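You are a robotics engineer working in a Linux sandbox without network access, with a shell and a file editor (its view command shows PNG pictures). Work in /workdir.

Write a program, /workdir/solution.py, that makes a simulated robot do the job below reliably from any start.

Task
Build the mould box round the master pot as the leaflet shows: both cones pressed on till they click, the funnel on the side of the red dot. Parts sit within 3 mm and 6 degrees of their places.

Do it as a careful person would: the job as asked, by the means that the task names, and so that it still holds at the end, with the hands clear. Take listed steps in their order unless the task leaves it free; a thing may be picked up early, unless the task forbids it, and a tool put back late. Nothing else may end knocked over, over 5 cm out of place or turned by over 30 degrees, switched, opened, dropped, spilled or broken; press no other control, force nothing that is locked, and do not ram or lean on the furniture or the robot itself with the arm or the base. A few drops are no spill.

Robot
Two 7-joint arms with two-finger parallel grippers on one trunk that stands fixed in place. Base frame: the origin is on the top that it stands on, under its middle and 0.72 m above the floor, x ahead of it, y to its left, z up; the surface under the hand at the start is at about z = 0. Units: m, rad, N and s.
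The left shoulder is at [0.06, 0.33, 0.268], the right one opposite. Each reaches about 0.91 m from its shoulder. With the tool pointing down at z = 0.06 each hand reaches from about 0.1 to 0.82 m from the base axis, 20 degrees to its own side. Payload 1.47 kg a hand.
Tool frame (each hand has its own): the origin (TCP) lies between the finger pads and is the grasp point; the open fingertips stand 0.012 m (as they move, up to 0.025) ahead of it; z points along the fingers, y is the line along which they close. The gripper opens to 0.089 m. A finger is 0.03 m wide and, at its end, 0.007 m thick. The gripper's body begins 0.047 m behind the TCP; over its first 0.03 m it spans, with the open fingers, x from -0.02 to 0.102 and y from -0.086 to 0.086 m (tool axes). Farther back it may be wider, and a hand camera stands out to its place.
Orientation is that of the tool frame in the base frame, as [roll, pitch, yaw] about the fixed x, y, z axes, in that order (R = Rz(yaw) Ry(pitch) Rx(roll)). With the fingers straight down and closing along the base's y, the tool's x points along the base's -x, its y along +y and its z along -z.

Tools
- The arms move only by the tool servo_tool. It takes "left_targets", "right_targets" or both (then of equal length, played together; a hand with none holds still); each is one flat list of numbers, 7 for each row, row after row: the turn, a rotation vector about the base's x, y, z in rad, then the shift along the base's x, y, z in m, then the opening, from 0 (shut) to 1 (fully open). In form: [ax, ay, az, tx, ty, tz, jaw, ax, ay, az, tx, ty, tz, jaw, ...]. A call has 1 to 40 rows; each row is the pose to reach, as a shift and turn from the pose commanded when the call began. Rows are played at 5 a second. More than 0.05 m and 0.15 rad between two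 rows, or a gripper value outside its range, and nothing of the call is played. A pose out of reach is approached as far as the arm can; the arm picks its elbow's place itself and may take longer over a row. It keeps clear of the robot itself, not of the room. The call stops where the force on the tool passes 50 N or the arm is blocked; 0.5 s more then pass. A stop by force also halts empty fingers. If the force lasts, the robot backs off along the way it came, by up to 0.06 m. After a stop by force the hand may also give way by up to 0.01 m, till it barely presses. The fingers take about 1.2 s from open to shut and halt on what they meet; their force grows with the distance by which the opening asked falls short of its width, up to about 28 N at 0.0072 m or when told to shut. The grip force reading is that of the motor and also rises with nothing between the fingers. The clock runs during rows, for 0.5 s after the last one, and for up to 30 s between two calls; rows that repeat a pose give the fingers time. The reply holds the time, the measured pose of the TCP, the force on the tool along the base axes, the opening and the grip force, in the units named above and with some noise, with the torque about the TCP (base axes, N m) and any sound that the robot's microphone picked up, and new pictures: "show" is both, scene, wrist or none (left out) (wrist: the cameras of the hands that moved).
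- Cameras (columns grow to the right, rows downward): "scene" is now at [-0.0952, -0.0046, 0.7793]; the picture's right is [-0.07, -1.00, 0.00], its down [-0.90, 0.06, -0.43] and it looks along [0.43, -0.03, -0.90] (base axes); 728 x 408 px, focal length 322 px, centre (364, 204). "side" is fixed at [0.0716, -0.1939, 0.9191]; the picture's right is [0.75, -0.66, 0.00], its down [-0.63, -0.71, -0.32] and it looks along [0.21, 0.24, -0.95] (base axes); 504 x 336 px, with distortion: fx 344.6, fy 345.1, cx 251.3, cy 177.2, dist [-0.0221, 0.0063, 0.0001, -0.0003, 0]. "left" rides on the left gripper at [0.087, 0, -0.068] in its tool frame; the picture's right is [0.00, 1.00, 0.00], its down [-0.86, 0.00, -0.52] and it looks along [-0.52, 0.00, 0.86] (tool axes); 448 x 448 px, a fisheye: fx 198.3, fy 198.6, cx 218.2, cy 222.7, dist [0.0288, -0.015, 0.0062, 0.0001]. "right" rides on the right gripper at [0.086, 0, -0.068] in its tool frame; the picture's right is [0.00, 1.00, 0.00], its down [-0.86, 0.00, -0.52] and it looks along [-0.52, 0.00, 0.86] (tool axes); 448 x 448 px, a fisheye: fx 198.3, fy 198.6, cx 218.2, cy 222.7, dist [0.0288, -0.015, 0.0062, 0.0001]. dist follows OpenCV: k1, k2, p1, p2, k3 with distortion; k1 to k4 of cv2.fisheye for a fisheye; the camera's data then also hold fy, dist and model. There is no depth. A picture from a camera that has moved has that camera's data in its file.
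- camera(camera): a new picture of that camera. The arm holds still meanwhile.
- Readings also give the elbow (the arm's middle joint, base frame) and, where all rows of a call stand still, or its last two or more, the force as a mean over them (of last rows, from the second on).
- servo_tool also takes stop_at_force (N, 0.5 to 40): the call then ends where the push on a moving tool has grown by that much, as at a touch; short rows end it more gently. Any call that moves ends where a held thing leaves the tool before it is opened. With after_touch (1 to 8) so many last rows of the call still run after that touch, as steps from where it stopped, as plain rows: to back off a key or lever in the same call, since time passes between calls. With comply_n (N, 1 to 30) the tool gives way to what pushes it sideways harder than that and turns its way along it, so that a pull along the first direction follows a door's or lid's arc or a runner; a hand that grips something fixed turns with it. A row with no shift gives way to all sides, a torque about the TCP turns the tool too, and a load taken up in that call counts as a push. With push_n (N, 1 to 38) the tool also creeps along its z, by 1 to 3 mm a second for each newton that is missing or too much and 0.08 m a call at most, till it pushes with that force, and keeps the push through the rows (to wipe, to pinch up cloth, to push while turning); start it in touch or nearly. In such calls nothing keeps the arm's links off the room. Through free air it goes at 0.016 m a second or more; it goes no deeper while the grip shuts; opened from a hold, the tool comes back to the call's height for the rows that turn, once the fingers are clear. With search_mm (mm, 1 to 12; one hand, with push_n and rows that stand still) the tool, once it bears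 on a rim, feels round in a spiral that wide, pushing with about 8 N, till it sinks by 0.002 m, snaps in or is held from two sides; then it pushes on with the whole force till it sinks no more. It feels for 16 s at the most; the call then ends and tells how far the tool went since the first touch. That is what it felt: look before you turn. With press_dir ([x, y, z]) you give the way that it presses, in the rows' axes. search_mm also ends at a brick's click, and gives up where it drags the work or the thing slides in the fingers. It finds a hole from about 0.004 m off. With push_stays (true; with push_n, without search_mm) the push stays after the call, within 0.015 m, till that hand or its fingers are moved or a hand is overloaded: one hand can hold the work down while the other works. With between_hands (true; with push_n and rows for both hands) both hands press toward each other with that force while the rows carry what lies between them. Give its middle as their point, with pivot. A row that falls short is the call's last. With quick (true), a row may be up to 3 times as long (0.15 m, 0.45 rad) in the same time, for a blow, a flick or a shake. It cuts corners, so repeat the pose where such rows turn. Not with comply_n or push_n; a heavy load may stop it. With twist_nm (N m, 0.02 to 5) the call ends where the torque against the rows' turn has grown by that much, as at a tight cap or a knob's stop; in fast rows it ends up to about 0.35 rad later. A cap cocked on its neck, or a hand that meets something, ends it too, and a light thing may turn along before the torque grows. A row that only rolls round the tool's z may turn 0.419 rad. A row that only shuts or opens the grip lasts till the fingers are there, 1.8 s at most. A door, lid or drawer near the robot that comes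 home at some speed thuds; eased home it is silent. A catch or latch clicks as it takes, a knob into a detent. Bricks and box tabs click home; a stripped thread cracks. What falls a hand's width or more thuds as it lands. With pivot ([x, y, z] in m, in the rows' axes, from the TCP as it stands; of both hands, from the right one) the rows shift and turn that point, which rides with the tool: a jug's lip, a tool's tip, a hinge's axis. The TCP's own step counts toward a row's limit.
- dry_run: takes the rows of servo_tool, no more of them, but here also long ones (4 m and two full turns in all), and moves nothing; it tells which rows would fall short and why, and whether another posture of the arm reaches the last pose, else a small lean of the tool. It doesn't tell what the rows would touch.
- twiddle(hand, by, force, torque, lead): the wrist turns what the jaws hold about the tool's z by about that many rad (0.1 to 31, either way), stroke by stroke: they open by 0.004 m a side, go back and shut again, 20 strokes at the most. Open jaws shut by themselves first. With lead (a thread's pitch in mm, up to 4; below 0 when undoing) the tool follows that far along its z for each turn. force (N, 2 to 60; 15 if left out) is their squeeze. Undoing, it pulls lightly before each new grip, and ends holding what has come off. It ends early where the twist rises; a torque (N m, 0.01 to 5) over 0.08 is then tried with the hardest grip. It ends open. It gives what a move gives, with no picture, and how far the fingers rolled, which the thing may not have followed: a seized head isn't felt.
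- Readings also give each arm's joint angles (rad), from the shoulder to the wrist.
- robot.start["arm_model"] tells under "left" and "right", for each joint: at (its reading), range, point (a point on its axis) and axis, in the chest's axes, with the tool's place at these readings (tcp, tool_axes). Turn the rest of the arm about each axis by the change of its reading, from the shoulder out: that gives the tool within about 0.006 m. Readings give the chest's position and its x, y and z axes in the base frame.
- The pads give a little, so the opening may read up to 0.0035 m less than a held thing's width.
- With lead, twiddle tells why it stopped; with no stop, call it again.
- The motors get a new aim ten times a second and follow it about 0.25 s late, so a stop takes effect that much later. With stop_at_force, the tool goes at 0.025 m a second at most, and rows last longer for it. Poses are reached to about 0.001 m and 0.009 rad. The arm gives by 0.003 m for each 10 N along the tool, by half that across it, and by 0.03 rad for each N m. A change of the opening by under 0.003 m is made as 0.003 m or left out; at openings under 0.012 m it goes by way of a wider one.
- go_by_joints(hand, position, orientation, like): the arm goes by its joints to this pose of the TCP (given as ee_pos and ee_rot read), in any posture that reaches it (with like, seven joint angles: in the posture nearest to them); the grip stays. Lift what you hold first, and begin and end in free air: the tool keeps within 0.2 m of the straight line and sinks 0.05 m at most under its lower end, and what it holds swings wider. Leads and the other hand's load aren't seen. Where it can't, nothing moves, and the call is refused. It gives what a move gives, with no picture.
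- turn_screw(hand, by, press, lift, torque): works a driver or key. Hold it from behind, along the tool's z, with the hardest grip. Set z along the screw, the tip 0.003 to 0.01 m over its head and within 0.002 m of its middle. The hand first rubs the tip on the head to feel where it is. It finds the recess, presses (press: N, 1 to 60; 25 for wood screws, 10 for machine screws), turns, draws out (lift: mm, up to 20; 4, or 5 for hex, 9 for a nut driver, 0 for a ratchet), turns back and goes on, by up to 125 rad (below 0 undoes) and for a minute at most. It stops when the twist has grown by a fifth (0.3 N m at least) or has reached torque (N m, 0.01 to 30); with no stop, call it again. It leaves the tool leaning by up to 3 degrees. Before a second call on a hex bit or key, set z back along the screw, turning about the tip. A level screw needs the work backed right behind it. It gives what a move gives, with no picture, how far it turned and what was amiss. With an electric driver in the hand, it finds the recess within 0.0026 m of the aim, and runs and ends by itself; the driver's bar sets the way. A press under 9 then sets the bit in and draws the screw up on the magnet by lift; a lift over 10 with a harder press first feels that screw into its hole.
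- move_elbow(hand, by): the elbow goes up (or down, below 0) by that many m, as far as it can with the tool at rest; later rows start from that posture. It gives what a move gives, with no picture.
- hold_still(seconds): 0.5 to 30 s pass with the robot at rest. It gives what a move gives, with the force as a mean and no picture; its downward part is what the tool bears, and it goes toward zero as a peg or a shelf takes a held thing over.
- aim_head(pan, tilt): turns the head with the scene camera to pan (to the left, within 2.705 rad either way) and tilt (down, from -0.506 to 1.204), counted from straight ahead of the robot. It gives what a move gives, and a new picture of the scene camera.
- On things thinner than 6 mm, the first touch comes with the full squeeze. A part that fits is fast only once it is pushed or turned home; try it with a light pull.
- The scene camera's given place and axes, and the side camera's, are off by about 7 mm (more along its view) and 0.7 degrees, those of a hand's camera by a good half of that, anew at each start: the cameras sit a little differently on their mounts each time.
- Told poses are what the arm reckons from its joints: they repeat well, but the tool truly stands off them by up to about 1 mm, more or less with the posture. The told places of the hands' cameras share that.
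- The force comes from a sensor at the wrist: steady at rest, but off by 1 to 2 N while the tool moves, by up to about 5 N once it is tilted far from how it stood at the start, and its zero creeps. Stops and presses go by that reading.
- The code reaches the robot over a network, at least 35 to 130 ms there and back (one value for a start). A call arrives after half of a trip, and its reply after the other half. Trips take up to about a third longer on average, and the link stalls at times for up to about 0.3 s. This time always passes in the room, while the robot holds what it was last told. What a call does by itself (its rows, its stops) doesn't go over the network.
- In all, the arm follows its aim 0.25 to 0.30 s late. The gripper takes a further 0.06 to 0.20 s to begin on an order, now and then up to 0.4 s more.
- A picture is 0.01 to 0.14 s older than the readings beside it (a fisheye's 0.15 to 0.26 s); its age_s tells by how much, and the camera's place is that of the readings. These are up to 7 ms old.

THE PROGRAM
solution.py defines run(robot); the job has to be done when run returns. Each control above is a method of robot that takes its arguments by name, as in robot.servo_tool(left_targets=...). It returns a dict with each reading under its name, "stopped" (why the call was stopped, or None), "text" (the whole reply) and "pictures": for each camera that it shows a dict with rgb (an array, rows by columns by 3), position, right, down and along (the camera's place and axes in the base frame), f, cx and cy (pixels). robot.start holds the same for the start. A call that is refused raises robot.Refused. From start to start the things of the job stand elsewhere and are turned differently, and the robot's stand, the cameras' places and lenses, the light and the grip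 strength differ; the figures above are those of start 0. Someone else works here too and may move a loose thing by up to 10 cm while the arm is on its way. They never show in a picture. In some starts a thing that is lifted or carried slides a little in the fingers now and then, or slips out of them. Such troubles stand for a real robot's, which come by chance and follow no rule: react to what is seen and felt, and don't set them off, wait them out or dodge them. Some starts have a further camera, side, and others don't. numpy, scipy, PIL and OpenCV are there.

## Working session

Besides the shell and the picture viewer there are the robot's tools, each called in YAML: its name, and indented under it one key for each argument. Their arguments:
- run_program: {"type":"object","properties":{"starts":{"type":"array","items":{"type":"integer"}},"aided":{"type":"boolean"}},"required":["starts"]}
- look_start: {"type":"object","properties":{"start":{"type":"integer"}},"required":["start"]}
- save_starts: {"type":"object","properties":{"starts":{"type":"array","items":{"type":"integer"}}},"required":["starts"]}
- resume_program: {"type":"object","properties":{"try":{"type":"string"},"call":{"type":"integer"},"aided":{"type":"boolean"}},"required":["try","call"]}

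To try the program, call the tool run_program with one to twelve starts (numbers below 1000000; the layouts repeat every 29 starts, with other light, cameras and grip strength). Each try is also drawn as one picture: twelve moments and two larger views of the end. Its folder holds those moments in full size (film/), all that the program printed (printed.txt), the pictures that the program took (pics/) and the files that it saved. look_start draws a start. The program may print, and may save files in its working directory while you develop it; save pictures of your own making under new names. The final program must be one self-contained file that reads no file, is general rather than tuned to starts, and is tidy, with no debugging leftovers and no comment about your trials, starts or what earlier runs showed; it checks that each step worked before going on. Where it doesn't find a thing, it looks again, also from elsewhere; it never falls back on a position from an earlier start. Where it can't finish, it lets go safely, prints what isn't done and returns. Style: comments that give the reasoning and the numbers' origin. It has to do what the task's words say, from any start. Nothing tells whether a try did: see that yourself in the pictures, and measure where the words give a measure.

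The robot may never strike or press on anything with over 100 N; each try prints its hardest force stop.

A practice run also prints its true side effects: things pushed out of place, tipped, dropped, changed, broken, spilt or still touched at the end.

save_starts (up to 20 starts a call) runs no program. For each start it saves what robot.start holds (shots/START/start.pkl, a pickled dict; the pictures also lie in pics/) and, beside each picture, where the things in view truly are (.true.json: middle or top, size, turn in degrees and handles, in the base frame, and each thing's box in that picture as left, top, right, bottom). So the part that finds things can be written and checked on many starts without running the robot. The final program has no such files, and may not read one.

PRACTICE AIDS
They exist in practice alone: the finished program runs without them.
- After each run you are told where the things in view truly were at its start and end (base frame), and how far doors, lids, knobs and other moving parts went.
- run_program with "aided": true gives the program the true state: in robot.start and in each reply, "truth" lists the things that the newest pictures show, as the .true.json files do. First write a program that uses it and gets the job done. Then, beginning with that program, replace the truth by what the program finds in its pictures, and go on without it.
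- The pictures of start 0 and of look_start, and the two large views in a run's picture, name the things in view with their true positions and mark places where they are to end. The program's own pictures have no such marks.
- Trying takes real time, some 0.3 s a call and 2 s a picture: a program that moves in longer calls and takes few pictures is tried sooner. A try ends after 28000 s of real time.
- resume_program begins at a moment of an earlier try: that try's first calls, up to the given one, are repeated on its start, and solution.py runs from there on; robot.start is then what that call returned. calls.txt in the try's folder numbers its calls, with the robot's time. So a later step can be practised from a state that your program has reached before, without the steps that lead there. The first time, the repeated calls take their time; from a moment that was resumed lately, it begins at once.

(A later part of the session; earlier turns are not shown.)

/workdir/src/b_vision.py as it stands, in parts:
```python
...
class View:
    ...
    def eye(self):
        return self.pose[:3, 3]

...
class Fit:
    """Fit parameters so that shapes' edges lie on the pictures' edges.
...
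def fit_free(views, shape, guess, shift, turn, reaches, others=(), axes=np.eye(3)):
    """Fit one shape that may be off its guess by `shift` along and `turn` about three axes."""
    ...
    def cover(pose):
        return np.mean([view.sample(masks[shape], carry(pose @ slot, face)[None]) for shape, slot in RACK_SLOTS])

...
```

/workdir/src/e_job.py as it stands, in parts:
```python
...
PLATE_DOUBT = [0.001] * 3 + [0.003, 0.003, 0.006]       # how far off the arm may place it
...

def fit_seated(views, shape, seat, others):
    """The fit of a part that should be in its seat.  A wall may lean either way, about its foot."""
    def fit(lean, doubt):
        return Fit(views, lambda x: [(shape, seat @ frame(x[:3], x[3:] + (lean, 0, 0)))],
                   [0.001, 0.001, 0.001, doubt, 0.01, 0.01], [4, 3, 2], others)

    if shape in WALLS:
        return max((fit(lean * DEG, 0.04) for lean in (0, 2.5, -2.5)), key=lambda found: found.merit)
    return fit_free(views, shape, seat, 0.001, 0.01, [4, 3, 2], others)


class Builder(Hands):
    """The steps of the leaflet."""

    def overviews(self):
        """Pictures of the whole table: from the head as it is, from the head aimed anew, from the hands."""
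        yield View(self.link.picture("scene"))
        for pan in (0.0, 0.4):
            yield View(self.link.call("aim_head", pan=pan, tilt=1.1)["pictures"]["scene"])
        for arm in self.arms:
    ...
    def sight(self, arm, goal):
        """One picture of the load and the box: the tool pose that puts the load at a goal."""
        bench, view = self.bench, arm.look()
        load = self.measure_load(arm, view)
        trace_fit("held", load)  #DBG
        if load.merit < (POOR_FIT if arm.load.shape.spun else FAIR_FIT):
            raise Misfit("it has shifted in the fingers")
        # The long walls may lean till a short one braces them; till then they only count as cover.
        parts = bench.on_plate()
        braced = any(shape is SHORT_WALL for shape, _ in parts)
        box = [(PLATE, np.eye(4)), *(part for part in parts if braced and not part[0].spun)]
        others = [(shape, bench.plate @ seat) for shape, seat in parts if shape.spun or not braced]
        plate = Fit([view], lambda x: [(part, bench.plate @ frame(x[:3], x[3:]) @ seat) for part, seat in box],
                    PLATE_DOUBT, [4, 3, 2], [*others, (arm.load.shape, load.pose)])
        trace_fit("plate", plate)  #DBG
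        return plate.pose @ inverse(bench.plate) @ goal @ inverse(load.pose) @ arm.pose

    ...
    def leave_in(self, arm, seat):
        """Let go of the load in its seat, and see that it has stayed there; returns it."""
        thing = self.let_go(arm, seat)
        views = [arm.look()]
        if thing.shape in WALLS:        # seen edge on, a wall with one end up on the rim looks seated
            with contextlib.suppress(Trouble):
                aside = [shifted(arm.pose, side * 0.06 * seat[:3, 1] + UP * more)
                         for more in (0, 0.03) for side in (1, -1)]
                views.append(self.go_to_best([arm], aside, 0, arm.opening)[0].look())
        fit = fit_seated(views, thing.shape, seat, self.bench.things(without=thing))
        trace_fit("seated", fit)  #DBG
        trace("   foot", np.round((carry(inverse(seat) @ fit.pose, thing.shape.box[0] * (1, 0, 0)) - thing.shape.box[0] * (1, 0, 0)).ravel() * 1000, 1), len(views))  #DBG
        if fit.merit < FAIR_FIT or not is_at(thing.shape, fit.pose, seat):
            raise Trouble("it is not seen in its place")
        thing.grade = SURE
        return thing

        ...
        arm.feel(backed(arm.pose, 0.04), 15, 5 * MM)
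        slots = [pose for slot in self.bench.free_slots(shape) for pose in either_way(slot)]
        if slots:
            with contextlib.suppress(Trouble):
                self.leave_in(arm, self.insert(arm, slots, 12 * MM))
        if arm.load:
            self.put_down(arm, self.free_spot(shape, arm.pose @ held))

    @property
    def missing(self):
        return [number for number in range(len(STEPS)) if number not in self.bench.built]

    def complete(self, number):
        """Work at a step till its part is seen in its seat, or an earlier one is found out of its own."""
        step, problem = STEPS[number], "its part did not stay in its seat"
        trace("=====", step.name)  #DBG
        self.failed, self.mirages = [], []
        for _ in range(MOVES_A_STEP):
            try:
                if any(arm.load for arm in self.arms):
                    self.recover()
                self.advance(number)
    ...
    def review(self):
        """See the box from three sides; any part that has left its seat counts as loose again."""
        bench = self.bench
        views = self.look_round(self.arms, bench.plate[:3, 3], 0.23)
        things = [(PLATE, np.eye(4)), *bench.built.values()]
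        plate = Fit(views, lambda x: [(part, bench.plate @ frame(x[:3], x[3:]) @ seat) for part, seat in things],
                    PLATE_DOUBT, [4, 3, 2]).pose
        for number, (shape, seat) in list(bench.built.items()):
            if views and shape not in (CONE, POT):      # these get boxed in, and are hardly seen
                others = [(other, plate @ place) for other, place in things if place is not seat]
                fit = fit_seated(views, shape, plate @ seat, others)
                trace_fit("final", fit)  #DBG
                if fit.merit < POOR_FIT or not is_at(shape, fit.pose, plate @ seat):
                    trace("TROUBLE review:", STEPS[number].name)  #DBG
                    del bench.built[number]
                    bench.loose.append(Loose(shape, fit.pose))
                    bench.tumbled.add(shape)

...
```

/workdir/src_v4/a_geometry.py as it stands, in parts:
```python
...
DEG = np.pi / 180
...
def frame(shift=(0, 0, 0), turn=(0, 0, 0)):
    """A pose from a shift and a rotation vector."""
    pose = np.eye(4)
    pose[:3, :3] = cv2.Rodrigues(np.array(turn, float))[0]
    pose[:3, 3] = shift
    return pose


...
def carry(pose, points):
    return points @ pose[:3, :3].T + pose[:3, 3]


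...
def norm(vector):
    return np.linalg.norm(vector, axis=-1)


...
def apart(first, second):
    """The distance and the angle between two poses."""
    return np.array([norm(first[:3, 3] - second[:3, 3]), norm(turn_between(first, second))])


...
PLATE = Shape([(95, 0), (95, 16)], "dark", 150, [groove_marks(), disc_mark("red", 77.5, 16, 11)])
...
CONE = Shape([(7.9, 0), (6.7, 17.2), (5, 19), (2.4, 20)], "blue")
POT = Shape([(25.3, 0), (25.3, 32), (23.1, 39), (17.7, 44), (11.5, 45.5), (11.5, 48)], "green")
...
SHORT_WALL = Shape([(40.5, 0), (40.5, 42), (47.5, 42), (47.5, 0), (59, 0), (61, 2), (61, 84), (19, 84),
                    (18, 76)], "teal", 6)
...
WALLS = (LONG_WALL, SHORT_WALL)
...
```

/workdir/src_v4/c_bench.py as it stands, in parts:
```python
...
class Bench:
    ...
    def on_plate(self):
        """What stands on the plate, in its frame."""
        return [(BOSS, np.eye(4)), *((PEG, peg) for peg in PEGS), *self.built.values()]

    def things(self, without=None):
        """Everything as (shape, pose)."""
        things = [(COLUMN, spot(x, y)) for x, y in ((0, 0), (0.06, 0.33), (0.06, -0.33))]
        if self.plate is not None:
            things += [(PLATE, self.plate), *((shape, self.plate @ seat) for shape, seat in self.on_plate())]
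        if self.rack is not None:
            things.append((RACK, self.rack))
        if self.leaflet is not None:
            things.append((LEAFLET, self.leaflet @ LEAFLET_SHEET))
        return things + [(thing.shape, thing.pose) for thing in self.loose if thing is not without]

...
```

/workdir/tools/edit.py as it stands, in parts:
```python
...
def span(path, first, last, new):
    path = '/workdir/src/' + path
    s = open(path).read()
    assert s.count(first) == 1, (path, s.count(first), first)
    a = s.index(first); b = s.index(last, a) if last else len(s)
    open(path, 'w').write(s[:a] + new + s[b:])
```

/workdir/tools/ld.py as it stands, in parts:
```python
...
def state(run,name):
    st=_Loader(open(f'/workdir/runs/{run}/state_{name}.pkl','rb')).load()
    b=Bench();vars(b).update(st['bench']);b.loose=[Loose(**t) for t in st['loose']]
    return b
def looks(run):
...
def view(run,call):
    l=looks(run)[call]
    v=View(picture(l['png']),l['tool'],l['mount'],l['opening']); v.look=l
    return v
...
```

```bash
cd /workdir && sed -n 1,280p src/d_hands.py
```

```text
# --------------------------------------------------------------------------- ways to take a part

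# Where the pads pinch a part: the point (x, z) between them, the part's axis along which they
# close, and the width there (mm).  First those with which it can be built in, then those that
# only serve to move it aside or to hand it over.
PINCHES = {CONE: ([(0, 10, "y", 15)], []),
           POT: ([(0, 24, "y", 51)], []),
           PIN: ([(0, 50, "y", 20)], [(0, 18, "y", 6.6), (0, 30, "z", 60)]),
           FUNNEL: ([(0, 36, "y", 40)], []),
           BRIDGE: ([(x, 16, "y", 34) for x in (0, 15, -15, 30, -30)],
                    [(x, 16, "y", 34) for x in (45, -45, 56, -56)] + [(x, 16, "z", 16) for x in (20, -20)]),
           LONG_WALL: ([(x, 70, "y", 6) for x in (0, 15, -15, 28, -28, 40, -40, 54, -54)],
                       [(0, 14, "y", 6), (58, 20, "y", 6), (-58, 20, "y", 6), (20, 42, "z", 84), (-20, 42, "z", 84)]),
           SHORT_WALL: ([(x, 64, "y", 6) for x in (0, 12, -12, 26, -26)],
                        [(0, 14, "y", 6), (49, 63, "y", 6), (-49, 63, "y", 6), (28, 42, "z", 84), (-28, 42, "z", 84)])}
# That point's place on the pads (along their x and back from the tip, mm) and the tilts of the
# tool (degrees, the best first), for a part that stands, or lies and is to be stood up.
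STANDING = {CONE: (0, 4, [0, 15]), LONG_WALL: (0, 12, [0, 20, -15, 40, -30, 60]), SHORT_WALL: (0, 10, [0, 20, -15, 40])}
LYING = {CONE: (-10, 6, [-5, 0, 5]), PIN: (-7, 8, [-13, -7, 0, 7]), FUNNEL: (0, 9, [-10, 0, -20, 10]),
         POT: (0, 12, [-20, -10, -28])}
HEADINGS = np.arange(0, 360, 15) * DEG
SPARE = 16 * MM         # the open fingers leave this much more than a part's width
HOVER = 0.06            # from here a hand looks at the part before it goes down to it

Grasp = namedtuple("Grasp", "cost tool width opening")


def lies(pose):
    return abs(pose[2, 2]) < 0.7


def closing_lines(shape, pose, axis, anyhow):
    """The directions along which the fingers may close; a steep one would put a finger underneath."""
    if shape is CONE and anyhow:        # it is about as long as it is thick
        return map(level, HEADINGS)
    if shape.spun and axis == "y":
        lines = [pose[:3, :3] @ level(angle) for angle in HEADINGS]
    else:
        lines = [sign * pose[:3, "xyz".index(axis)] for sign in (1, -1)]
    return [line for line in lines if abs(line[2]) < (0.85 if not shape.spun else 0.3 if anyhow else 0.2)]


def grasps(shape, pose, floor, anyhow=False):
    """Ways to take a part as it rests; `anyhow` adds those with which it can't be built in."""
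    best_pad, from_tip, tilts = (LYING if lies(pose) else STANDING).get(shape, (0, 9, [0, 20, -15, 40, -25, 55]))
    pinches, pads = PINCHES[shape][0], [best_pad]
    if anyhow:
        pinches, best_pad, tilts = pinches + PINCHES[shape][1], 0, [0, 25, -15, 45, -25, 60]
        pads = [0, 4, -4, 8, -8, 12, -12] if shape is CONE else [0, 6, -6, 11, -11]
    for x, z, axis, width in pinches:
        point, width = carry(pose, np.array([x, 0, z]) * MM), width * MM
        for across in closing_lines(shape, pose, axis, anyhow):
            if shape is CONE and anyhow:
                width = np.ptp(carry(pose, shape.ridges[:, 0]) @ across)
            down = unit(across * across[2] - UP)
            square = frame(point, Rotation.from_matrix(np.array([np.cross(across, down), across, down]).T).as_rotvec())
            for (rank, tilt), pad in itertools.product(enumerate(tilts), pads):
                tool = square @ frame(turn=(0, tilt * DEG, 0)) @ frame((-pad * MM, 0, from_tip * MM - tip_ahead(width)))
                cost = 0.5 * rank + abs(x) / 25 + abs(pad - best_pad) / 20 + 4 * abs(across[2])
                for spare, extra in ((SPARE, 0), (SPARE / 2, 1.5)):
                    opening = min(width + spare, FULL_OPENING)
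                    tips = min(lowest_points(tool, gripper_boxes(gap)[:2]).min() for gap in (width, opening))
                    lift = max(0, floor + 1.5 * MM - tips) / -down[2]
                    if lift < (from_tip - 3 * shape.spun) * MM:     # the pads must pass a round part's middle
                        yield Grasp(cost + extra, backed(tool, lift), width, opening)


def takeovers(shape, giver, width):
    """The grasps, in a part's frame, that keep clear of a gripper that holds it."""
    for grasp in sorted(grasps(shape, np.eye(4), -1), key=lambda grasp: grasp.cost):
        if grasp.opening > grasp.width + 0.9 * SPARE and all(
                gap_between((raised(grasp.tool, back), grasp.opening), (giver, width + 6 * MM)) > 3.5 * MM
                for back in (0, 0.015, 0.03, 0.05)):
            yield grasp


def all_round(pose):
    """A round part's pose at each heading."""
    return [turned(pose, UP * heading, pose[:3, 3]) for heading in HEADINGS]


# --------------------------------------------------------------------------- getting about

class Mover:
    """Both arms, and how they get about among the things of the bench."""

    def __init__(self, robot):
        self.link = Link(robot)
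        self.arms = [Arm(self.link, name) for name in ("left", "right")]
        self.bench = Bench()

    def other(self, arm):
        return self.arms[arm is self.arms[0]]

    def is_clear(self, tool, opening, load, things):
        bodies = [(tool, gripper_boxes(opening))] + ([(tool @ load.held, load.shape.box)] if load else [])
        return all(self.bench.gaps(*body, things).min() >= 0.012 for body in bodies)

    def leg(self, arm, start, end, opening, load, things):
        """A clear way between two poses, as low as may be: up, round the shoulder, down; or None."""
        lowest = max(start[2, 3], end[2, 3])
        for height in np.arange(lowest, max(lowest, 0.36) + 0.01, 0.025):
            first, last = (raised(pose, height - pose[2, 3]) for pose in (start, end))
            arc = arm.swing(first, last)
            if all(self.is_clear(pose, opening, load, things) for pose in arc):
                # The corners are repeated, as the arm lags and would cut them.
                return [*line(start, first), first, *arc, last, *line(last, end)]
        return None

    def routes(self, arm, start, end, opening, load, things):
        """Clear ways to a pose, the easiest first.

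        A wrist that leans while it swings can pass through its straight posture and flip, so
        it may stay upright on the way.  Cramped places are best reached low, from out in front.
        """
        low, high = sorted((start, end), key=lambda pose: pose[2, 3])
        choices = [[]]
        for height in [high[2, 3] + 0.02, 0.2] if load and high[2, 3] < 0.16 else [0.2]:
            front = np.array([0.32, 0.1 * arm.side, height])
            choices += [[shifted(low, front - low[:3, 3])], [tool_pose(front, -0.7 * arm.side)]]
        steep = [upright(pose) for pose in (start, end) if pose[2, 2] > -0.9]
        if steep:
            choices += [steep, steep[:1], steep[1:]][:2 * len(steep) - 1]

        def cost(corners):
            arc = [pose for pair in zip(corners, corners[1:]) for pose in arm.swing(*pair)]
            height = max(corner[2, 3] for corner in corners) if load else 0     # a load may fall
            return max(map(arm.strain, arc[::2])) + 0.03 * len(arc) + 15 * height

        for corners in sorted(([start, *vias, end] for vias in choices), key=cost):
            legs = [self.leg(arm, *pair, opening, load, things) for pair in zip(corners, corners[1:])]
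            if all(legs) and all(self.is_clear(via, opening, load, things) for via in corners[1:-1]):
                if load and load.width: trace(f"   route vias {len(corners) - 2} rows {sum(map(len, legs))} top {max(pose[2, 3] for pose in sum(legs, [])):.3f}")  #DBG
                yield sum(legs, [])

    def way_to(self, arm, end, opening, things, *then):
        """A clear path to a pose from which the arm could also follow some further paths, or None."""
        return next((path for path in self.routes(arm, arm.pose, end, opening, arm.load, things)
                     if arm.reaches(path, *then)), None)

    def park(self, arm):
        if arm.is_near(arm.park):
            return
        if not arm.is_near(arm.ready):
            path = self.way_to(arm, arm.ready, arm.opening, self.bench.things())
            if path:
                arm.follow(path)
            else:
                arm.feel(raised(arm.pose, max(0, 0.33 - arm.pose[2, 3])), 10, 5 * MM)
                if arm.pose[2, 3] < 0.2:
                    raise Trouble(f"the {arm.name} arm has no clear way out")
        trace("park", arm.name, arm.reading("joint angles"))  #DBG
        arm.go_plainly(arm.park)

    def call_up(self, arm):
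        """Have an arm ready for work, in a plain posture."""
        if not arm.load and arm.is_wound_up():
            trace("unwind", arm.name, arm.reading("joint angles"))  #DBG
            self.park(arm)
        if arm.is_near(arm.park):
            arm.go_plainly(arm.ready)

    def make_way(self, arm):
        """One arm works at a time."""
        self.park(self.other(arm))
        self.call_up(arm)

    def effort(self, arm, tool):
        """The cost of a pose to an arm: its strain, and a little for the way there."""
        here, there = arm.polar(arm.pose), arm.polar(tool)
        return arm.strain(tool) + 0.2 * abs(here[3] - there[3]) + 1.5 * apart(arm.pose, tool)[0]

    def go_to_best(self, arms, tools, hover, opening, costs=0):
        """Go to above the best of some tool poses; returns the arm and that pose's index."""
        things = self.bench.things()
        costs = np.add(costs, [self.bench.crowding(tool, opening, things) for tool in tools])
        options = [(self.effort(arm, tool) + costs[k], k, arm) for arm in arms for k, tool in enumerate(tools)]
        for cost, k, arm in sorted(options, key=lambda option: option[0])[:24]:
            if cost < np.inf:
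                self.make_way(arm)
                above = raised(tools[k], hover)
                path = self.way_to(arm, above, opening, things, line(above, tools[k]))
                if path:
                    arm.jaw = arm.jaw if arm.load else opening / FULL_OPENING
                    arm.follow(path)
                    return arm, k
        raise Trouble("no clear pose is in reach")

    def go_to_see(self, arms, point, height, ahead, headings):
        """Bring a camera to a height over a point and so far ahead of it; returns the arm.

        Where that is cramped, it may be higher, farther back, or tilted to look straight down.
        """
        tools, costs = [], []
        for heading, more, back, tilt in itertools.product(headings, (0, 0.04, 0.08), (0, 0.05), (0, 30)):
            tool = tool_pose(point + UP * (height + more) + level(heading) * (ahead - back), heading, tilt * DEG)
            tools.append(tool @ frame(-HAND_CAMERA[:3, 3]))
            costs.append(more * 50 + back * 40 + tilt / 20)
        return self.go_to_best(arms, tools, 0, FULL_OPENING, costs)[0]

    def go_over(self, point, height):
        return self.go_to_see(self.arms, point, height, 0.02, HEADINGS[::2])

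    def look(self, arm):
        view = arm.look()
        self.bench.survey(view)
        trace_view(self, view)  #DBG
        return view

    def look_round(self, arms, point, height):
        """Pictures of a point from three sides, or as many as can be reached."""
        views, bearing = [], azimuth(point - arms[0].shoulder)
        for roll, rise in ((1.7, 0), (0, 0.05), (-1.7, 0)):
            with contextlib.suppress(Trouble):
                headings = bearing + roll + np.array([0, 0.3, -0.3])
                views.append(self.go_to_see(arms, point, height + rise, 0.066, headings).look())
        return views


# --------------------------------------------------------------------------- finding parts

class Finder(Mover):
    """Finds a part and makes sure how it lies."""

    def __init__(self, robot):
        super().__init__(robot)
        self.mirages = []       # places where a close look showed no such part

    def searches(self, shape):
        """Look farther each time: with the scene camera, then with the hands all over the table."""
        yield
        self.bench.tumbled.add(shape)
        for arm in self.arms:
            self.park(arm)
        self.bench.survey(View(self.link.picture("scene")))
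        yield
        middle = self.bench.plate[:3, 3]
        for point in [middle, *(np.array([x, middle[1] + y, 0]) for x, side in ((0.17, 1), (0.42, -1))
                                for y in np.array([-0.33, -0.11, 0.11, 0.33]) * side)]:
            with contextlib.suppress(Trouble):
                self.look(self.go_over(point, 0.23))
            yield
        self.mirages = []

    def locate(self, shape):
        """The part of a kind to take next: one that has fallen, else a well known one near the plate."""
        bench = self.bench

        def rank(thing):
            later = thing.grade == SURE if shape in bench.tumbled else thing.grade == GLIMPSED
            return later, norm(thing.centre - bench.plate[:3, 3])

        def is_mirage(thing):
            return thing.grade < SURE and any(norm(thing.centre - place) < 0.02 for place in self.mirages)

        for _ in self.searches(shape):
            things = [thing for thing in bench.of(shape) if not is_mirage(thing)]
            if things:
                return min(things, key=rank)
        raise Trouble("it was not found")

    def examine(self, thing, seats):
        """Make sure of a thing by a look from above, and if that leaves doubt, from all sides."""
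        bench, shape = self.bench, thing.shape
        height = 0.19 if shape in WALLS else 0.13
        if shape in bench.tumbled and norm((thing.centre - bench.plate[:3, 3])[:2]) < 0.13:     # it may lie on the box
            height += max(0, *(seat[2, 3] + part.high[2] - thing.centre[2] for part, seat in bench.on_plate()))
        for more in (0, 0.03):
            if thing.grade == SURE:
                return thing
            arm = self.go_over(thing.centre, height + more)
            view, centre = self.look(arm), thing.centre
            # The look has renewed the map; a fallen part is not to be mixed up with its twin.
            near = [other for other in bench.of(shape) if other.grade < SURE
                    or shape not in bench.tumbled and norm(other.centre - view.eye) < 0.22]
            if not near:
                raise Trouble("it is no longer where it was")
            thing = min(near, key=lambda other: norm(other.centre - centre))
```

```bash
cd /workdir && sed -n 281,540p src/d_hands.py; cat src/z_debug.py
```

```text
            if shape in bench.tumbled and unit(view.eye - thing.centre)[2] > 0.9:
                break
        if thing.grade < SURE:
            sides = self.look_round([arm, self.other(arm)], thing.centre, height + 0.02)
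            self.make_out(thing, [view, *sides], seats)
            trace_view(self, view)  #DBG
        return thing

    def make_out(self, thing, views, seats):
        """Find how a thing lies, be it in any way at all, from several pictures."""
        bench, shape, seen = self.bench, thing.shape, {}
        for view in views:
            line_of_sight = unit(thing.centre - view.eye)
            near = [blob for blob in bench.blobs(view, shape)
                    if norm(np.cross(blob - view.eye, line_of_sight)).min() < 0.6 * shape.radius + 0.015]
            if near:
                seen[view] = np.vstack(near)
        likely = [*seats, *bench.free_slots(shape), *([thing.pose] if thing.grade == FITTED else [])]
        likely = [pose for pose in likely if norm(carry(pose, colour_centre(shape)) - thing.centre) < 0.08]
        if len(seen) > 1:
            fit = identify_tumbled(list(seen), list(seen.values()), shape, likely, bench.round_about(shape))
            trace_fit("tumbled", fit)  #DBG
            thing.pose, thing.grade = (fit.pose, SURE) if fit.merit > POOR_FIT else (thing.pose, GLIMPSED)
        elif thing.grade == FITTED:     # in a cramped place, the view from above has to do
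            thing.grade = SURE
        if thing.grade < SURE:
            self.mirages.append(thing.centre)
            bench.loose.remove(thing)
            raise Trouble("it could not be made out")
        bench.loose = [other for other in bench.loose if other.shape is not shape or other.grade > GLIMPSED
                       or norm(other.centre - thing.centre) > shape.radius]
        bench.tumbled.discard(shape)


# --------------------------------------------------------------------------- taking and carrying

MEETING = np.array([0.33, 0, 0.24])     # where the hands meet: clear of trunk, box and leaflet


class Hands(Finder):
    """Takes parts, carries them, and puts them down."""

    def __init__(self, robot):
        super().__init__(robot)
        self.failed = []        # the tool poses of grasps that came to nothing
        self.handled = None     # the shape that the fingers have been at in this attempt

    def room_for(self, grasp, thing):
        """The crowding of a grasp, with the fingers open and shut."""
        bench = self.bench
        cost = bench.crowding(grasp.tool, grasp.opening, bench.things())
        if cost < np.inf and bench.crowding(grasp.tool, grasp.width, bench.things(without=thing)) == np.inf:
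            return np.inf
        return cost + 2 * sum((apart(grasp.tool, tool) < (0.006, 0.2)).all() for tool in self.failed)

    def options(self, thing, goals, anyhow):
        """(cost, arm, grasp, the tool's pose at a goal), the best first.  Without goals, a hand-over follows."""
        bench, others = self.bench, self.bench.things(without=thing)
        picks = [(grasp.cost + room + self.effort(arm, grasp.tool), arm, grasp)
                 for grasp in grasps(thing.shape, thing.pose, bench.floor_under(thing.centre), anyhow)
                 for room in [self.room_for(grasp, thing)] if room < np.inf for arm in self.arms]
        picks.sort(key=lambda pick: pick[0])
        trace(f"   {len(picks)} picks")  #DBG
        if not goals:
            return ((cost, arm, grasp, None) for cost, arm, grasp in picks[:200]
                    if any(takeovers(thing.shape, inverse(thing.pose) @ grasp.tool, grasp.width)))
        options, rooms = [], {}
        for (cost, arm, grasp), goal in itertools.product(picks[:80], goals):
            place = goal @ inverse(thing.pose) @ grasp.tool
            key = arm, np.round(place, 3).tobytes()
            if key not in rooms:        # from below, the camera would not see the seat
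                rooms[key] = np.inf if place[2, 0] < -0.5 else bench.crowding(place, grasp.width + SPARE, others)
                rooms[key] += arm.strain(place) if rooms[key] < np.inf else 0
            if rooms[key] < np.inf:
                options.append((cost + rooms[key] + 0.1 * apart(grasp.tool, place)[1], arm, grasp, place))
        return sorted(options, key=lambda option: option[0])

    def plan(self, thing, goals, anyhow):
        """The best way to take a thing: the arm, the grasp, and the path to above it; or None.

        The robot is asked about the whole errand, as the way to one pose decides the posture
        in which the arm goes on to the next.
        """
        things, others = self.bench.things(), self.bench.things(without=thing)
        refused = []
        for cost, arm, grasp, place in self.options(thing, goals, anyhow):
            if any(other is arm and (apart(pose, tool) < (0.015, 0.25)).all()
                   for other, pose in refused for tool in (grasp.tool, place) if tool is not None):
                continue
            self.make_way(arm)
            above = backed(grasp.tool, HOVER)
            dip = line(above, grasp.tool), line(grasp.tool, raised(above, 0.04))
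            free = all(self.bench.crowding(backed(grasp.tool, back), grasp.opening, things) < np.inf
                       for back in (0.01, 0.025, HOVER))
            path = free and self.way_to(arm, above, grasp.opening, things, *dip)
            if path and (place is None or any(
                    arm.reaches(path, *dip, onward, line(onward[-1], place))
                    for onward in self.routes(arm, dip[1][-1], raised(place, HOVER), grasp.width,
                                              Load(thing.shape, inverse(grasp.tool) @ thing.pose, 0), others))):
                trace(f"plan {arm.name} cost {cost:.1f} pick {show(grasp.tool)} open {grasp.opening * 1000:.0f} place {show(place)} refused {len(refused)}")  #DBG
                return arm, grasp, path
            refused.append((arm, place if path else grasp.tool))
            if len(refused) > 60:
                break
        trace(f"no plan: refused {len(refused)}")  #DBG
        return None

    def take(self, thing, goals, anyhow=False):
        """Pick a thing up in a way that suits one of the goal poses; returns the arm, or None if there is none."""
        plan = self.plan(thing, goals, anyhow)
        if not plan:
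            return None
        arm, grasp, path = plan
        arm.jaw = grasp.opening / FULL_OPENING
        arm.follow(path)
        tool = self.refine(arm, thing) @ grasp.tool
        self.failed.append(tool)
        thing.grade, self.handled = GLIMPSED, thing.shape       # a grasp that fails may move it
        arm.move(backed(tool, HOVER))
        self.close_on(arm, thing, grasp._replace(tool=tool), backed(tool, 3 * MM))
        self.failed.pop()
        arm.move(backed(arm.pose, 0.04), 0.015)
        return arm

    def refine(self, arm, thing):
        """Measure a thing from just above its grasp; returns the correction of its pose."""
        view, shape, before = arm.look(), thing.shape, thing.pose
        if shape in WALLS:      # in the rack it may lean a little
            freedom = dict(shift=(0.003, 0.003, 0.001 if lies(before) else 0.0003), turn=(0.02, 0.003, 0.02),
                           axes=before[:3, :3])
        else:
            freedom = dict(shift=(0.003, 0.003, 0), turn=(0, 0, 0.01))
        fit = fit_free([view], shape, before, reaches=[7, 4, 3, 2 if shape in WALLS else 3],
                       others=self.bench.things(without=thing), **freedom)
        trace_fit("found", fit)  #DBG
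        if fit.merit < FAIR_FIT or fit.count < 12:
            thing.grade = GLIMPSED
        thing.pose = fit.pose
        self.bench.survey(view)
        if thing.grade < SURE or thing not in self.bench.loose or apart(fit.pose, before)[1] > 1:
            raise Trouble("it is not as it was")
        return fit.pose @ inverse(before)

    def close_on(self, arm, thing, grasp, near):
        """Feel the way to a grasp, by way of a pose near it, and shut the fingers on the thing."""
        if arm.feel(near, 4, 5 * MM):
            raise Trouble("the fingers touched something on the way to it")
        arm.settle(near)
        arm.feel(grasp.tool, 3)
        arm.grip(0)
        trace(f"gripped {arm.opening * 1000:.1f} of {grasp.width * 1000:.0f}; off {np.round((arm.pose - grasp.tool)[:3, 3] * 1000, 1)} F {arm.reading('force')}")  #DBG
        # The pads give by up to 3.5 mm, and a cone that is taken askew turns straight.
        least = (15 * MM if thing.shape is CONE else grasp.width) - 4.5 * MM
        if not least < arm.opening < grasp.width + 2.5 * MM:
            arm.grip(grasp.opening)
            raise Trouble("the fingers did not close on it")
        held = inverse(arm.pose) @ thing.pose
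        held[1, 3] -= carry(inverse(arm.pose), grasp.tool[:3, 3])[1]      # the fingers centre what they take
        arm.load = Load(thing.shape, held, arm.opening)
        self.bench.loose = [other for other in self.bench.loose if other is not thing]

    def bring(self, arm, goals, hover):
        """Carry the load to above the best of its goal poses, which is returned."""
        tools = [goal @ inverse(arm.load.held) for goal in goals]
        return goals[self.go_to_best([arm], tools, hover, min(arm.opening + SPARE, FULL_OPENING))[1]]

    def let_go(self, arm, pose):
        """Leave the load at a pose and rise from it; returns it as a loose thing."""
        thing, arm.load = Loose(arm.load.shape, pose), None
        self.bench.loose.append(thing)
        arm.grip(arm.opening + SPARE)
        arm.move(backed(arm.pose, 0.025), 0.01)
        arm.move(raised(arm.pose, HOVER - 0.025))
        return thing

    def put_down(self, arm, goals):
        """Set the load down gently at one of some poses."""
        goal = self.bring(arm, goals, 0.02)
        touched = arm.feel(raised(goal @ inverse(arm.load.held), -2 * MM), 2, 2 * MM)
        trace("put down", touched, np.round((arm.pose @ arm.load.held - goal)[:3, 3] * 1000, 1))  #DBG
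        self.let_go(arm, goal)
        self.look(arm)

    def free_spot(self, shape, pose, without=None):
        """A part's pose, at each heading, where the table has the most room and both arms reach well."""
        bench, centre = self.bench, carry(pose, colour_centre(shape))
        points = np.vstack([carry(place, other.skin[::3]) for other, place in bench.things(without)])
        spots = grid_on((0, bench.plate[1, 3], 0), level(0), level(np.pi / 2), ((0.16, 0.5), (-0.38, 0.1)), 0.02)
        spots = spots[norm(spots - centre) > 0.03]
        room = np.minimum(cKDTree(points[:, :2]).query(spots[:, :2])[0], shape.radius + 0.06)
        target = spots[(room - 0.1 * norm(spots - (0.33, 0, 0))).argmax()]
        pose = shifted(pose, target - (*centre[:2], carry(pose, shape.ridges[:, 0])[:, 2].min()))
        return [turned(pose, UP * heading, target) for heading in HEADINGS]

    def move_aside(self, thing):
        """Put a thing that can't be taken properly where, and turned so, that it can."""
        poses = self.free_spot(thing.shape, thing.pose, thing)
        others = self.bench.things(without=thing)
        costs = [min((grasp.cost + self.bench.crowding(grasp.tool, grasp.opening, others)
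                      + min(arm.strain(grasp.tool) for arm in self.arms)
                      for grasp in grasps(thing.shape, pose, 0) if grasp.tool[:3, 0] @ pose[:3, 2] > -0.7),
                     default=0) for pose in poses]
        goals = [pose for pose, cost in zip(poses, costs) if cost <= min(costs) + 1]
        arm = self.take(thing, goals, anyhow=True)
        if arm:
            self.put_down(arm, goals)
        return bool(arm)

    def meetings(self, giver, goals):
        """(the giver's pose, the part's pose, the taker's grasp in the part's frame), the best first."""
        taker, (shape, held, width), things = self.other(giver), giver.load, self.bench.things()
        takes = []
        for grasp in itertools.islice(takeovers(shape, inverse(held), width), 12):
            takes.append((grasp.cost + min(taker.strain(goal @ grasp.tool)
                                           + self.bench.crowding(goal @ grasp.tool, grasp.opening, things)
                                           for goal in goals), grasp))
        options = []
        for heading, tilt, roll in itertools.product(HEADINGS, (0, 45, 90), (0, 45, -45, 90, -90)):
            giving = tool_pose(MEETING, heading, tilt * DEG) @ frame(turn=(roll * DEG, 0, 0))
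            strain = giver.strain(giving)
            if strain > 2 or giving[1, 2] * giver.side > 0.1 or not self.is_clear(giving, width, giver.load, things):
                continue
            for cost, grasp in takes:       # each hand comes from its own side, and not from below
                taking = giving @ held @ grasp.tool
                if taking[1, 2] * taker.side < 0.1 and taking[2, 2] < 0.2:
                    cost += strain + taker.strain(taking) + giving[2, 2] + taking[2, 2]
                    options.append((cost, giving, giving @ held, grasp))
        return [option[1:] for option in sorted(options, key=lambda option: option[0]) if option[0] < np.inf]

    def hand_over(self, giver, goals):
        """Pass the load to the other hand, which takes it the right way up; returns that arm."""
        taker, shape, things = self.other(giver), giver.load.shape, self.bench.things()
        for giving, pose, grasp in self.meetings(giver, goals)[:24]:
            path = self.way_to(giver, giving, giver.opening, things)
            if not path:
                continue
            giver.follow(path)
            self.call_up(taker)
            before = pose @ raised(grasp.tool, 0.08)
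            path = self.way_to(taker, before, grasp.opening, [*things, (shape, pose)], line(before, pose @ grasp.tool))
            if path:
                break
        else:
            raise Trouble("the hands can't meet")
        trace("meeting", show(giving), show(pose @ grasp.tool))  #DBG
        taker.jaw = grasp.opening / FULL_OPENING
        taker.follow(path)
        fit = fit_free([giver.look(), taker.look()], shape, pose, 0.003, 0.05, [10, 6, 4, 3])
        trace_fit("handed", fit)  #DBG
        pose = fit.pose if fit.merit > FAIR_FIT and apart(fit.pose, pose)[1] < 1 else pose
        taker.move(pose @ raised(grasp.tool, 0.05))
        self.close_on(taker, Loose(shape, pose), grasp._replace(tool=pose @ grasp.tool),
                      pose @ raised(grasp.tool, 3 * MM))
        giver.load = None
        giver.grip(giver.opening + SPARE)
        giver.move(giver.pose @ spot(z=-0.05), 0.01)
        giver.move(giver.pose @ spot(z=-0.05))
        return taker


# =========================================================================== development only
import os, pickle, time
NAMES = {v: k for k, v in list(globals().items()) if isinstance(v, Shape)}
DEV = dict(calls=0, truth={}, tiles=[], t0=time.time(), link=None, sheet=0)
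TRUE_NAMES = {"register cone": CONE, "master pot": POT, "weight pin": PIN, "small funnel": FUNNEL,
              "pouring bridge": BRIDGE, "long wall": LONG_WALL, "short wall": SHORT_WALL}
np.set_printoptions(suppress=True, linewidth=200)


def trace(*words):
    link = DEV["link"]
    with open("log.txt", "a") as file:
        print(f"[{DEV['calls']} {link.readings['time_s'] if link else 0:.0f}s]", *words, file=file)


def show(pose):
    if pose is None:
        return "None"
    if pose[2, 2] < 0.3 and abs(pose[2, 1]) < 0.3:
        return f"{np.round(pose[:3, 3] * 1000).astype(int)} h{wrap(azimuth(pose[:3, 1]) + np.pi / 2) / DEG:.0f} t{np.arctan2(pose[2, 0], -pose[2, 2]) / DEG:.0f}"
    if abs(pose[2, 1]) >= 0.3:
        return f"{np.round(pose[:3, 3] * 1000).astype(int)} x{np.round(pose[:3, 0], 2)} z{np.round(pose[:3, 2], 2)}"
    return f"{np.round(pose[:3, 3] * 1000, 1)} yaw{azimuth(pose[:3, 0]) / DEG:.1f} lean{lean_of(pose) / DEG:.1f}"


def trace_call(link, control, arguments, reply):
    DEV["link"] = link
    DEV["calls"] += 1
    if control == "dry_run" and "every row" not in reply["text"]:
        trace("   dry:", reply["text"][:150])
    if "truth" in reply and reply.get("pictures"):
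        DEV["truth"] = reply["truth"]
    extra = {k: v for k, v in reply.items() if not k.startswith(("left_", "right_")) and k not in
             ("stopped", "text", "time_s", "pictures", "chest position", "chest axes", "head pan, tilt", "truth", "taken")}
    extra = {k: v for k, v in extra.items() if "allow a turn" not in k and "stopped in row" not in k and "stops so far" not in k}
    if control == "servo_tool" and (extra or (reply["stopped"] and "as much as was asked" not in reply["stopped"])):
        trace("   reply:", reply["stopped"], extra)


def true_of(shape, point):
    truth = DEV["truth"]
    things = truth.get("things", []) if isinstance(truth, dict) else truth
    things = [t for t in things if TRUE_NAMES.get(t["name"]) is shape]
    return min(things, key=lambda t: norm(t["centre"] - point), default=None)


def trace_view(hands, view):
    words = []
    for thing in hands.bench.loose:
        if thing.shape in WALLS and thing.grade == SURE and lean_of(thing.pose) < 0.05:
            continue
        middle = carry(thing.pose, thing.shape.middle)
        true = true_of(thing.shape, middle)
        error = f" e{np.round((middle - true['centre']) * 1000).astype(int)}" if true and thing.grade else ""
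        yaw = azimuth(thing.pose[:3, 2 if lies(thing.pose) else 0]) / DEG
        words.append(f"{NAMES[thing.shape]}{np.round(middle[:2] * 1000).astype(int)} l{lean_of(thing.pose) / DEG:.0f} y{yaw:.0f} g{thing.grade}{error}")
    trace("map", " | ".join(w for w in words if w not in DEV.get("words", ())), "; all:", "".join(sorted(w[0] for w in words)))
    DEV["words"] = words


def trace_fit(name, fit):
    trace(f"   fit {name}: x {np.round(fit.x * 1000, 1)} swell {fit.swell:.1f} merit {fit.merit:.2f} n {fit.count}")
    things = fit.layout(fit.x)
    if name in ("sure", "plate"):
        return
    for view in {id(m[0]): m[0] for m in fit.matches}.values():
        image = np.clip(view.rgb, 0, 255).astype(np.uint8)[..., ::-1]
        matches = [m for m in fit.matches if m[0] is view]
        model = np.vstack([view.pixels(carry(things[m[1]][1], m[2])) for m in matches])
        low = np.maximum(model.min(0) - 22, 0).astype(int)
        high = np.minimum(model.max(0) + 22, view.size).astype(int)
        if (high <= low).any():
            continue
        scale = 330 / max(high - low)
        image = cv2.resize(image[low[1]:high[1], low[0]:high[0]], None, fx=scale, fy=scale, interpolation=cv2.INTER_CUBIC)
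        found = np.vstack([m[3][m[5]] for m in matches])
        for points, colour in ((found, (0, 255, 0)), (model, (255, 0, 255))):
            for point in np.round((points - low + 0.5) * scale - 0.5).astype(int):
                cv2.circle(image, tuple(int(v) for v in point), 1 if scale > 3 else 0, colour, -1)
        tile = np.zeros((332, 332, 3), np.uint8)
        tile[:image.shape[0], :image.shape[1]] = image
        cv2.putText(tile, f"{DEV['calls']} {name} {fit.merit:.2f}", (3, 15), 0, 0.5, (0, 255, 255), 1)
        cv2.imwrite(f"fit_{DEV['calls']:04d}_{len(DEV['tiles']):03d}_{name}.jpg", tile, [1, 92])
        DEV["tiles"].append(name)


class _Saver(pickle.Pickler):
    def persistent_id(self, thing):
        return NAMES[thing] if isinstance(thing, Shape) else None


class _Loader(pickle.Unpickler):
    def persistent_load(self, name):
        return globals()[name]


def checkpoint(builder, name):
    bench = builder.bench
    state = dict(bench={k: v for k, v in vars(bench).items() if k != "loose"}, loose=[vars(t) for t in bench.loose],
                 arms=[{k: v for k, v in vars(arm).items() if k not in ("link", "load")} for arm in builder.arms], calls=DEV["calls"])
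    with open(f"state_{name}.pkl", "wb") as file:
        _Saver(file).dump(state)
    trace(f"CHECKPOINT {name} real {time.time() - DEV['t0']:.0f}s")


def restore(builder, path):
    state = _Loader(open(path, "rb")).load()
    vars(builder.bench).update(state["bench"])
    builder.bench.loose = [Loose(**t) for t in state["loose"]]
    for arm, values in zip(builder.arms, state["arms"]):
        vars(arm).update(values)
    DEV["calls"], DEV["link"] = state["calls"], builder.link


def guarded(function):
    import traceback, collections
    spent = collections.Counter()

    class Timed:
        def __init__(self, robot):
            self.robot = robot

        def __getattr__(self, name):
            thing = getattr(self.robot, name)
            if name in ("start", "Refused"):
                return thing

            def call(**arguments):
                t = time.time()
                try:
                    return thing(**arguments)
                finally:
                    spent[name] += time.time() - t
                    spent["n_" + name] += 1
            return call

    def run(robot):
        try:
            function(Timed(robot))
            print(f"finished, real {time.time() - DEV['t0']:.0f}s")
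        except Exception:
            trace("CRASH", traceback.format_exc())
            print(''.join(traceback.format_exc().splitlines(True)[-4:]))
        trace("SPENT", {k: round(v) for k, v in spent.items()}, f"cpu {time.process_time():.0f} real {time.time() - DEV['t0']:.0f}")
    return run


def trace_look(arm):
    with open("looks.pkl", "ab") as file:
        _Saver(file).dump(dict(calls=DEV["calls"] + 1, name=arm.name, tool=arm.pose, mount=arm.mount, opening=arm.opening, load=arm.load and tuple(arm.load)))
```

```bash
cd /workdir && cat > /tmp/a.py <<'EOF'
from tools.ld import *
import re
S.trace=lambda *a:None
for d in sorted(glob.glob('runs/035_start*')):
    run=d[5:]
    log=open(d+'/log.txt').read()
    L=sorted(looks(run))
    c=int(re.search(r'\[(\d+) \d+s\]\s+fit final',log)[1])
    cs=[x for x in L if x<=c][-3:]
    views=[view(run,x) for x in cs]
    b=state(run,'built10')
    things=[(PLATE,np.eye(4)),*b.built.values()]
    plate = Fit(views, lambda x: [(part, b.plate @ frame(x[:3], x[3:]) @ seat) for part, seat in things], PLATE_DOUBT, [4, 3, 2]).pose
    for s,t in ((0.0005,0.005),(0.001,0.01)):
        row=[]
        for n,(shape,seat) in b.built.items():
            if shape in (CONE,POT): continue
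            others = [(other, plate @ place) for other, place in things if place is not seat]
            f=fit_free(views,shape,plate@seat,s,t,[4,3,2],others)
            pts=shape.box[0]*(1,0,0) if shape in WALLS else shape.middle
            row.append(f'{norm(carry(f.pose,pts)-carry(plate@seat,pts)).max()*1000:.1f}/{apart(f.pose,plate@seat)[1]/DEG:.1f}/{f.merit:.2f}')
        print(run,s,' '.join(row))
EOF
python3 /tmp/a.py
```

```text
035_start60 0.0005 0.6/0.4/0.69 0.9/0.2/0.75 0.6/0.3/0.66 0.7/0.2/0.67 0.3/0.3/0.80 0.7/0.2/0.73 0.4/0.0/0.70
035_start60 0.001 0.9/0.6/0.69 1.1/0.2/0.76 1.2/0.8/0.66 0.7/0.2/0.68 0.3/0.4/0.80 0.7/0.5/0.74 0.4/0.1/0.70
035_start62 0.0005 0.5/0.1/0.67 1.2/0.2/0.60 0.5/0.4/0.58 0.7/0.4/0.59 0.1/0.2/0.73 0.7/0.1/0.59 0.3/0.1/0.60
035_start62 0.001 0.7/0.2/0.67 1.5/0.2/0.61 0.9/0.7/0.60 1.0/0.5/0.59 0.1/0.4/0.73 0.8/0.3/0.59 0.3/0.3/0.60
035_start63 0.0005 0.6/0.2/0.73 0.4/0.2/0.73 0.8/0.2/0.74 0.7/0.3/0.80 0.7/0.3/0.83 0.8/0.2/0.77 0.2/0.2/0.77
035_start63 0.001 0.7/0.3/0.73 0.4/0.3/0.73 2.2/1.2/0.75 0.8/0.4/0.80 0.7/0.3/0.83 0.9/0.4/0.78 0.2/0.6/0.77
035_start69 0.0005 0.7/0.2/0.67 1.0/0.4/0.63 1.0/0.6/0.77 0.9/0.4/0.72 0.5/0.2/0.75 1.0/0.2/0.72 0.2/0.2/0.77
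035_start69 0.001 0.9/0.3/0.67 1.2/0.7/0.63 1.4/0.9/0.79 1.5/0.9/0.74 0.6/0.3/0.75 1.1/0.3/0.73 0.2/0.5/0.78
035_start72 0.0005 0.4/0.3/0.57 1.5/0.5/0.63 1.6/0.4/0.62 0.8/0.3/0.71 0.9/0.5/0.68 0.3/0.3/0.55 0.6/0.2/0.54
035_start72 0.001 0.5/0.5/0.57 1.9/0.7/0.65 2.5/0.9/0.63 1.1/0.5/0.71 1.1/0.8/0.68 0.2/0.9/0.56 0.8/1.0/0.55
035_start76 0.0005 0.4/0.2/0.66 0.5/0.3/0.69 1.4/0.5/0.71 0.9/0.4/0.69 0.4/0.1/0.75 0.5/0.1/0.60 0.3/0.1/0.63
035_start76 0.001 0.5/0.3/0.64 0.7/0.4/0.70 1.7/0.7/0.74 1.3/0.7/0.71 0.4/0.1/0.75 0.6/0.3/0.61 0.3/0.2/0.63
035_start79 0.0005 0.5/0.5/0.65 1.0/0.2/0.72 1.3/0.8/0.65 1.2/0.4/0.79 0.3/0.2/0.81 0.7/0.3/0.64 0.5/0.1/0.75
035_start79 0.001 0.9/0.9/0.67 1.2/0.3/0.73 4.0/2.8/0.79 1.4/0.5/0.79 0.4/0.3/0.81 0.7/0.9/0.65 0.5/0.4/0.75
035_start80 0.0005 0.7/0.1/0.65 0.8/0.2/0.68 0.5/0.2/0.76 0.8/0.3/0.78 0.4/0.3/0.77 0.5/0.1/0.72 0.4/0.0/0.75
035_start80 0.001 0.8/0.2/0.65 1.0/0.4/0.68 0.5/0.2/0.77 0.9/0.4/0.78 0.5/0.5/0.77 0.5/0.4/0.72 0.4/0.0/0.75
035_start81 0.0005 0.5/0.2/0.71 0.8/0.2/0.73 0.5/0.5/0.71 1.5/0.3/0.78 0.3/0.4/0.77 0.5/0.1/0.70 0.5/0.2/0.70
035_start81 0.001 0.6/0.3/0.68 1.0/0.4/0.73 0.9/0.8/0.72 1.8/0.3/0.80 0.4/0.6/0.78 0.5/0.3/0.70 0.4/0.5/0.71
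035_start83 0.0005 0.7/0.2/0.72 0.9/0.2/0.70 0.7/0.3/0.76 0.7/0.2/0.79 0.5/0.3/0.76 0.8/0.1/0.73 0.2/0.1/0.78
035_start83 0.001 0.8/0.2/0.72 1.1/0.2/0.71 0.8/0.4/0.76 1.2/0.3/0.79 0.6/0.5/0.76 0.9/0.3/0.74 0.2/0.3/0.78
```

```bash
cd /workdir && cat > /tmp/e.py <<'EOF'
from tools.edit import *
span('e_job.py', 'def fit_seated(', 'class Builder(', '''def fit_seated(views, shape, seat, others, may_lean):
    """The fit of a part that should be in its seat; a wall that may lean does so about its foot."""
    def leaning(lean):
        return Fit(views, lambda x: [(shape, seat @ frame(x[:3], x[3:] + (lean, 0, 0)))],
                   [0.001, 0.001, 0.001, 0.04, 0.01, 0.01], [4, 3, 2], others)

    if may_lean and shape in WALLS:
        return max(map(leaning, np.array([0, 2.5, -2.5]) * DEG), key=lambda found: found.merit)
    return fit_free(views, shape, seat, 0.0005, 0.005, [4, 3, 2], others)


''')
sub('e_job.py', "fit = fit_seated(views, thing.shape, seat, self.bench.things(without=thing))", "fit = fit_seated(views, thing.shape, seat, self.bench.things(without=thing), may_lean=True)")
sub('e_job.py', "fit = fit_seated(views, shape, plate @ seat, others)", "fit = fit_seated(views, shape, plate @ seat, others, may_lean=not bench.braced)")
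sub('e_job.py', '''        # The long walls may lean till a short one braces them; till then they only count as cover.
        parts = bench.on_plate()
        braced = any(shape is SHORT_WALL for shape, _ in parts)
''', '''        # Walls that may still lean are no use for finding the box; they only count as cover.
        parts, braced = bench.on_plate(), bench.braced
''')
sub('c_bench.py', '''    def things(self, without=None):''', '''    @property
    def braced(self):
        """The long walls can lean in their grooves till a short one is slotted across them."""
        return any(shape is SHORT_WALL for shape, _ in self.built.values())

    def things(self, without=None):''')
EOF
python3 /tmp/e.py && ./build.sh exp/full.py && grep -n "fit_seated" src/*.py && cat tools/seated.py | head -40
```

```text
src/e_job.py:51:def fit_seated(views, shape, seat, others, may_lean):
src/e_job.py:240:        fit = fit_seated(views, thing.shape, seat, self.bench.things(without=thing), may_lean=True)
src/e_job.py:375:                fit = fit_seated(views, shape, plate @ seat, others, may_lean=not bench.braced)
import sys,re,glob
import numpy as np
rows={}
for run in sys.argv[1:]:
  for d in sorted(glob.glob(f'runs/{run}_start*')):
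    step=''
    for l in open(d+'/log.txt'):
        if '=====' in l: step=l.split('===== the ')[1].strip()
        m=re.search(r'fit seated: x \[(.*?)\].*merit (\S+) n (\d+)',l)
        if m:
            key=step.replace('first ','').replace('second ','')
            rows.setdefault(key,[]).append((d[5:].replace('_start','/'),step[:1],np.array([float(v) for v in m[1].split()]+[float(m[2])])))
for k,v in rows.items():
    X=np.array([r[2] for r in v]); print('##',k,len(v),'median',np.median(X,0).round(2),'mad',(1.48*np.median(abs(X-np.median(X,0)),0)).round(2))
    for n,s,x in v:
        if (abs(x[:3])>1.2).any() or (abs(x[3:6])>15).any() or x[6]<0.55: print('   ',n,s,x)
```

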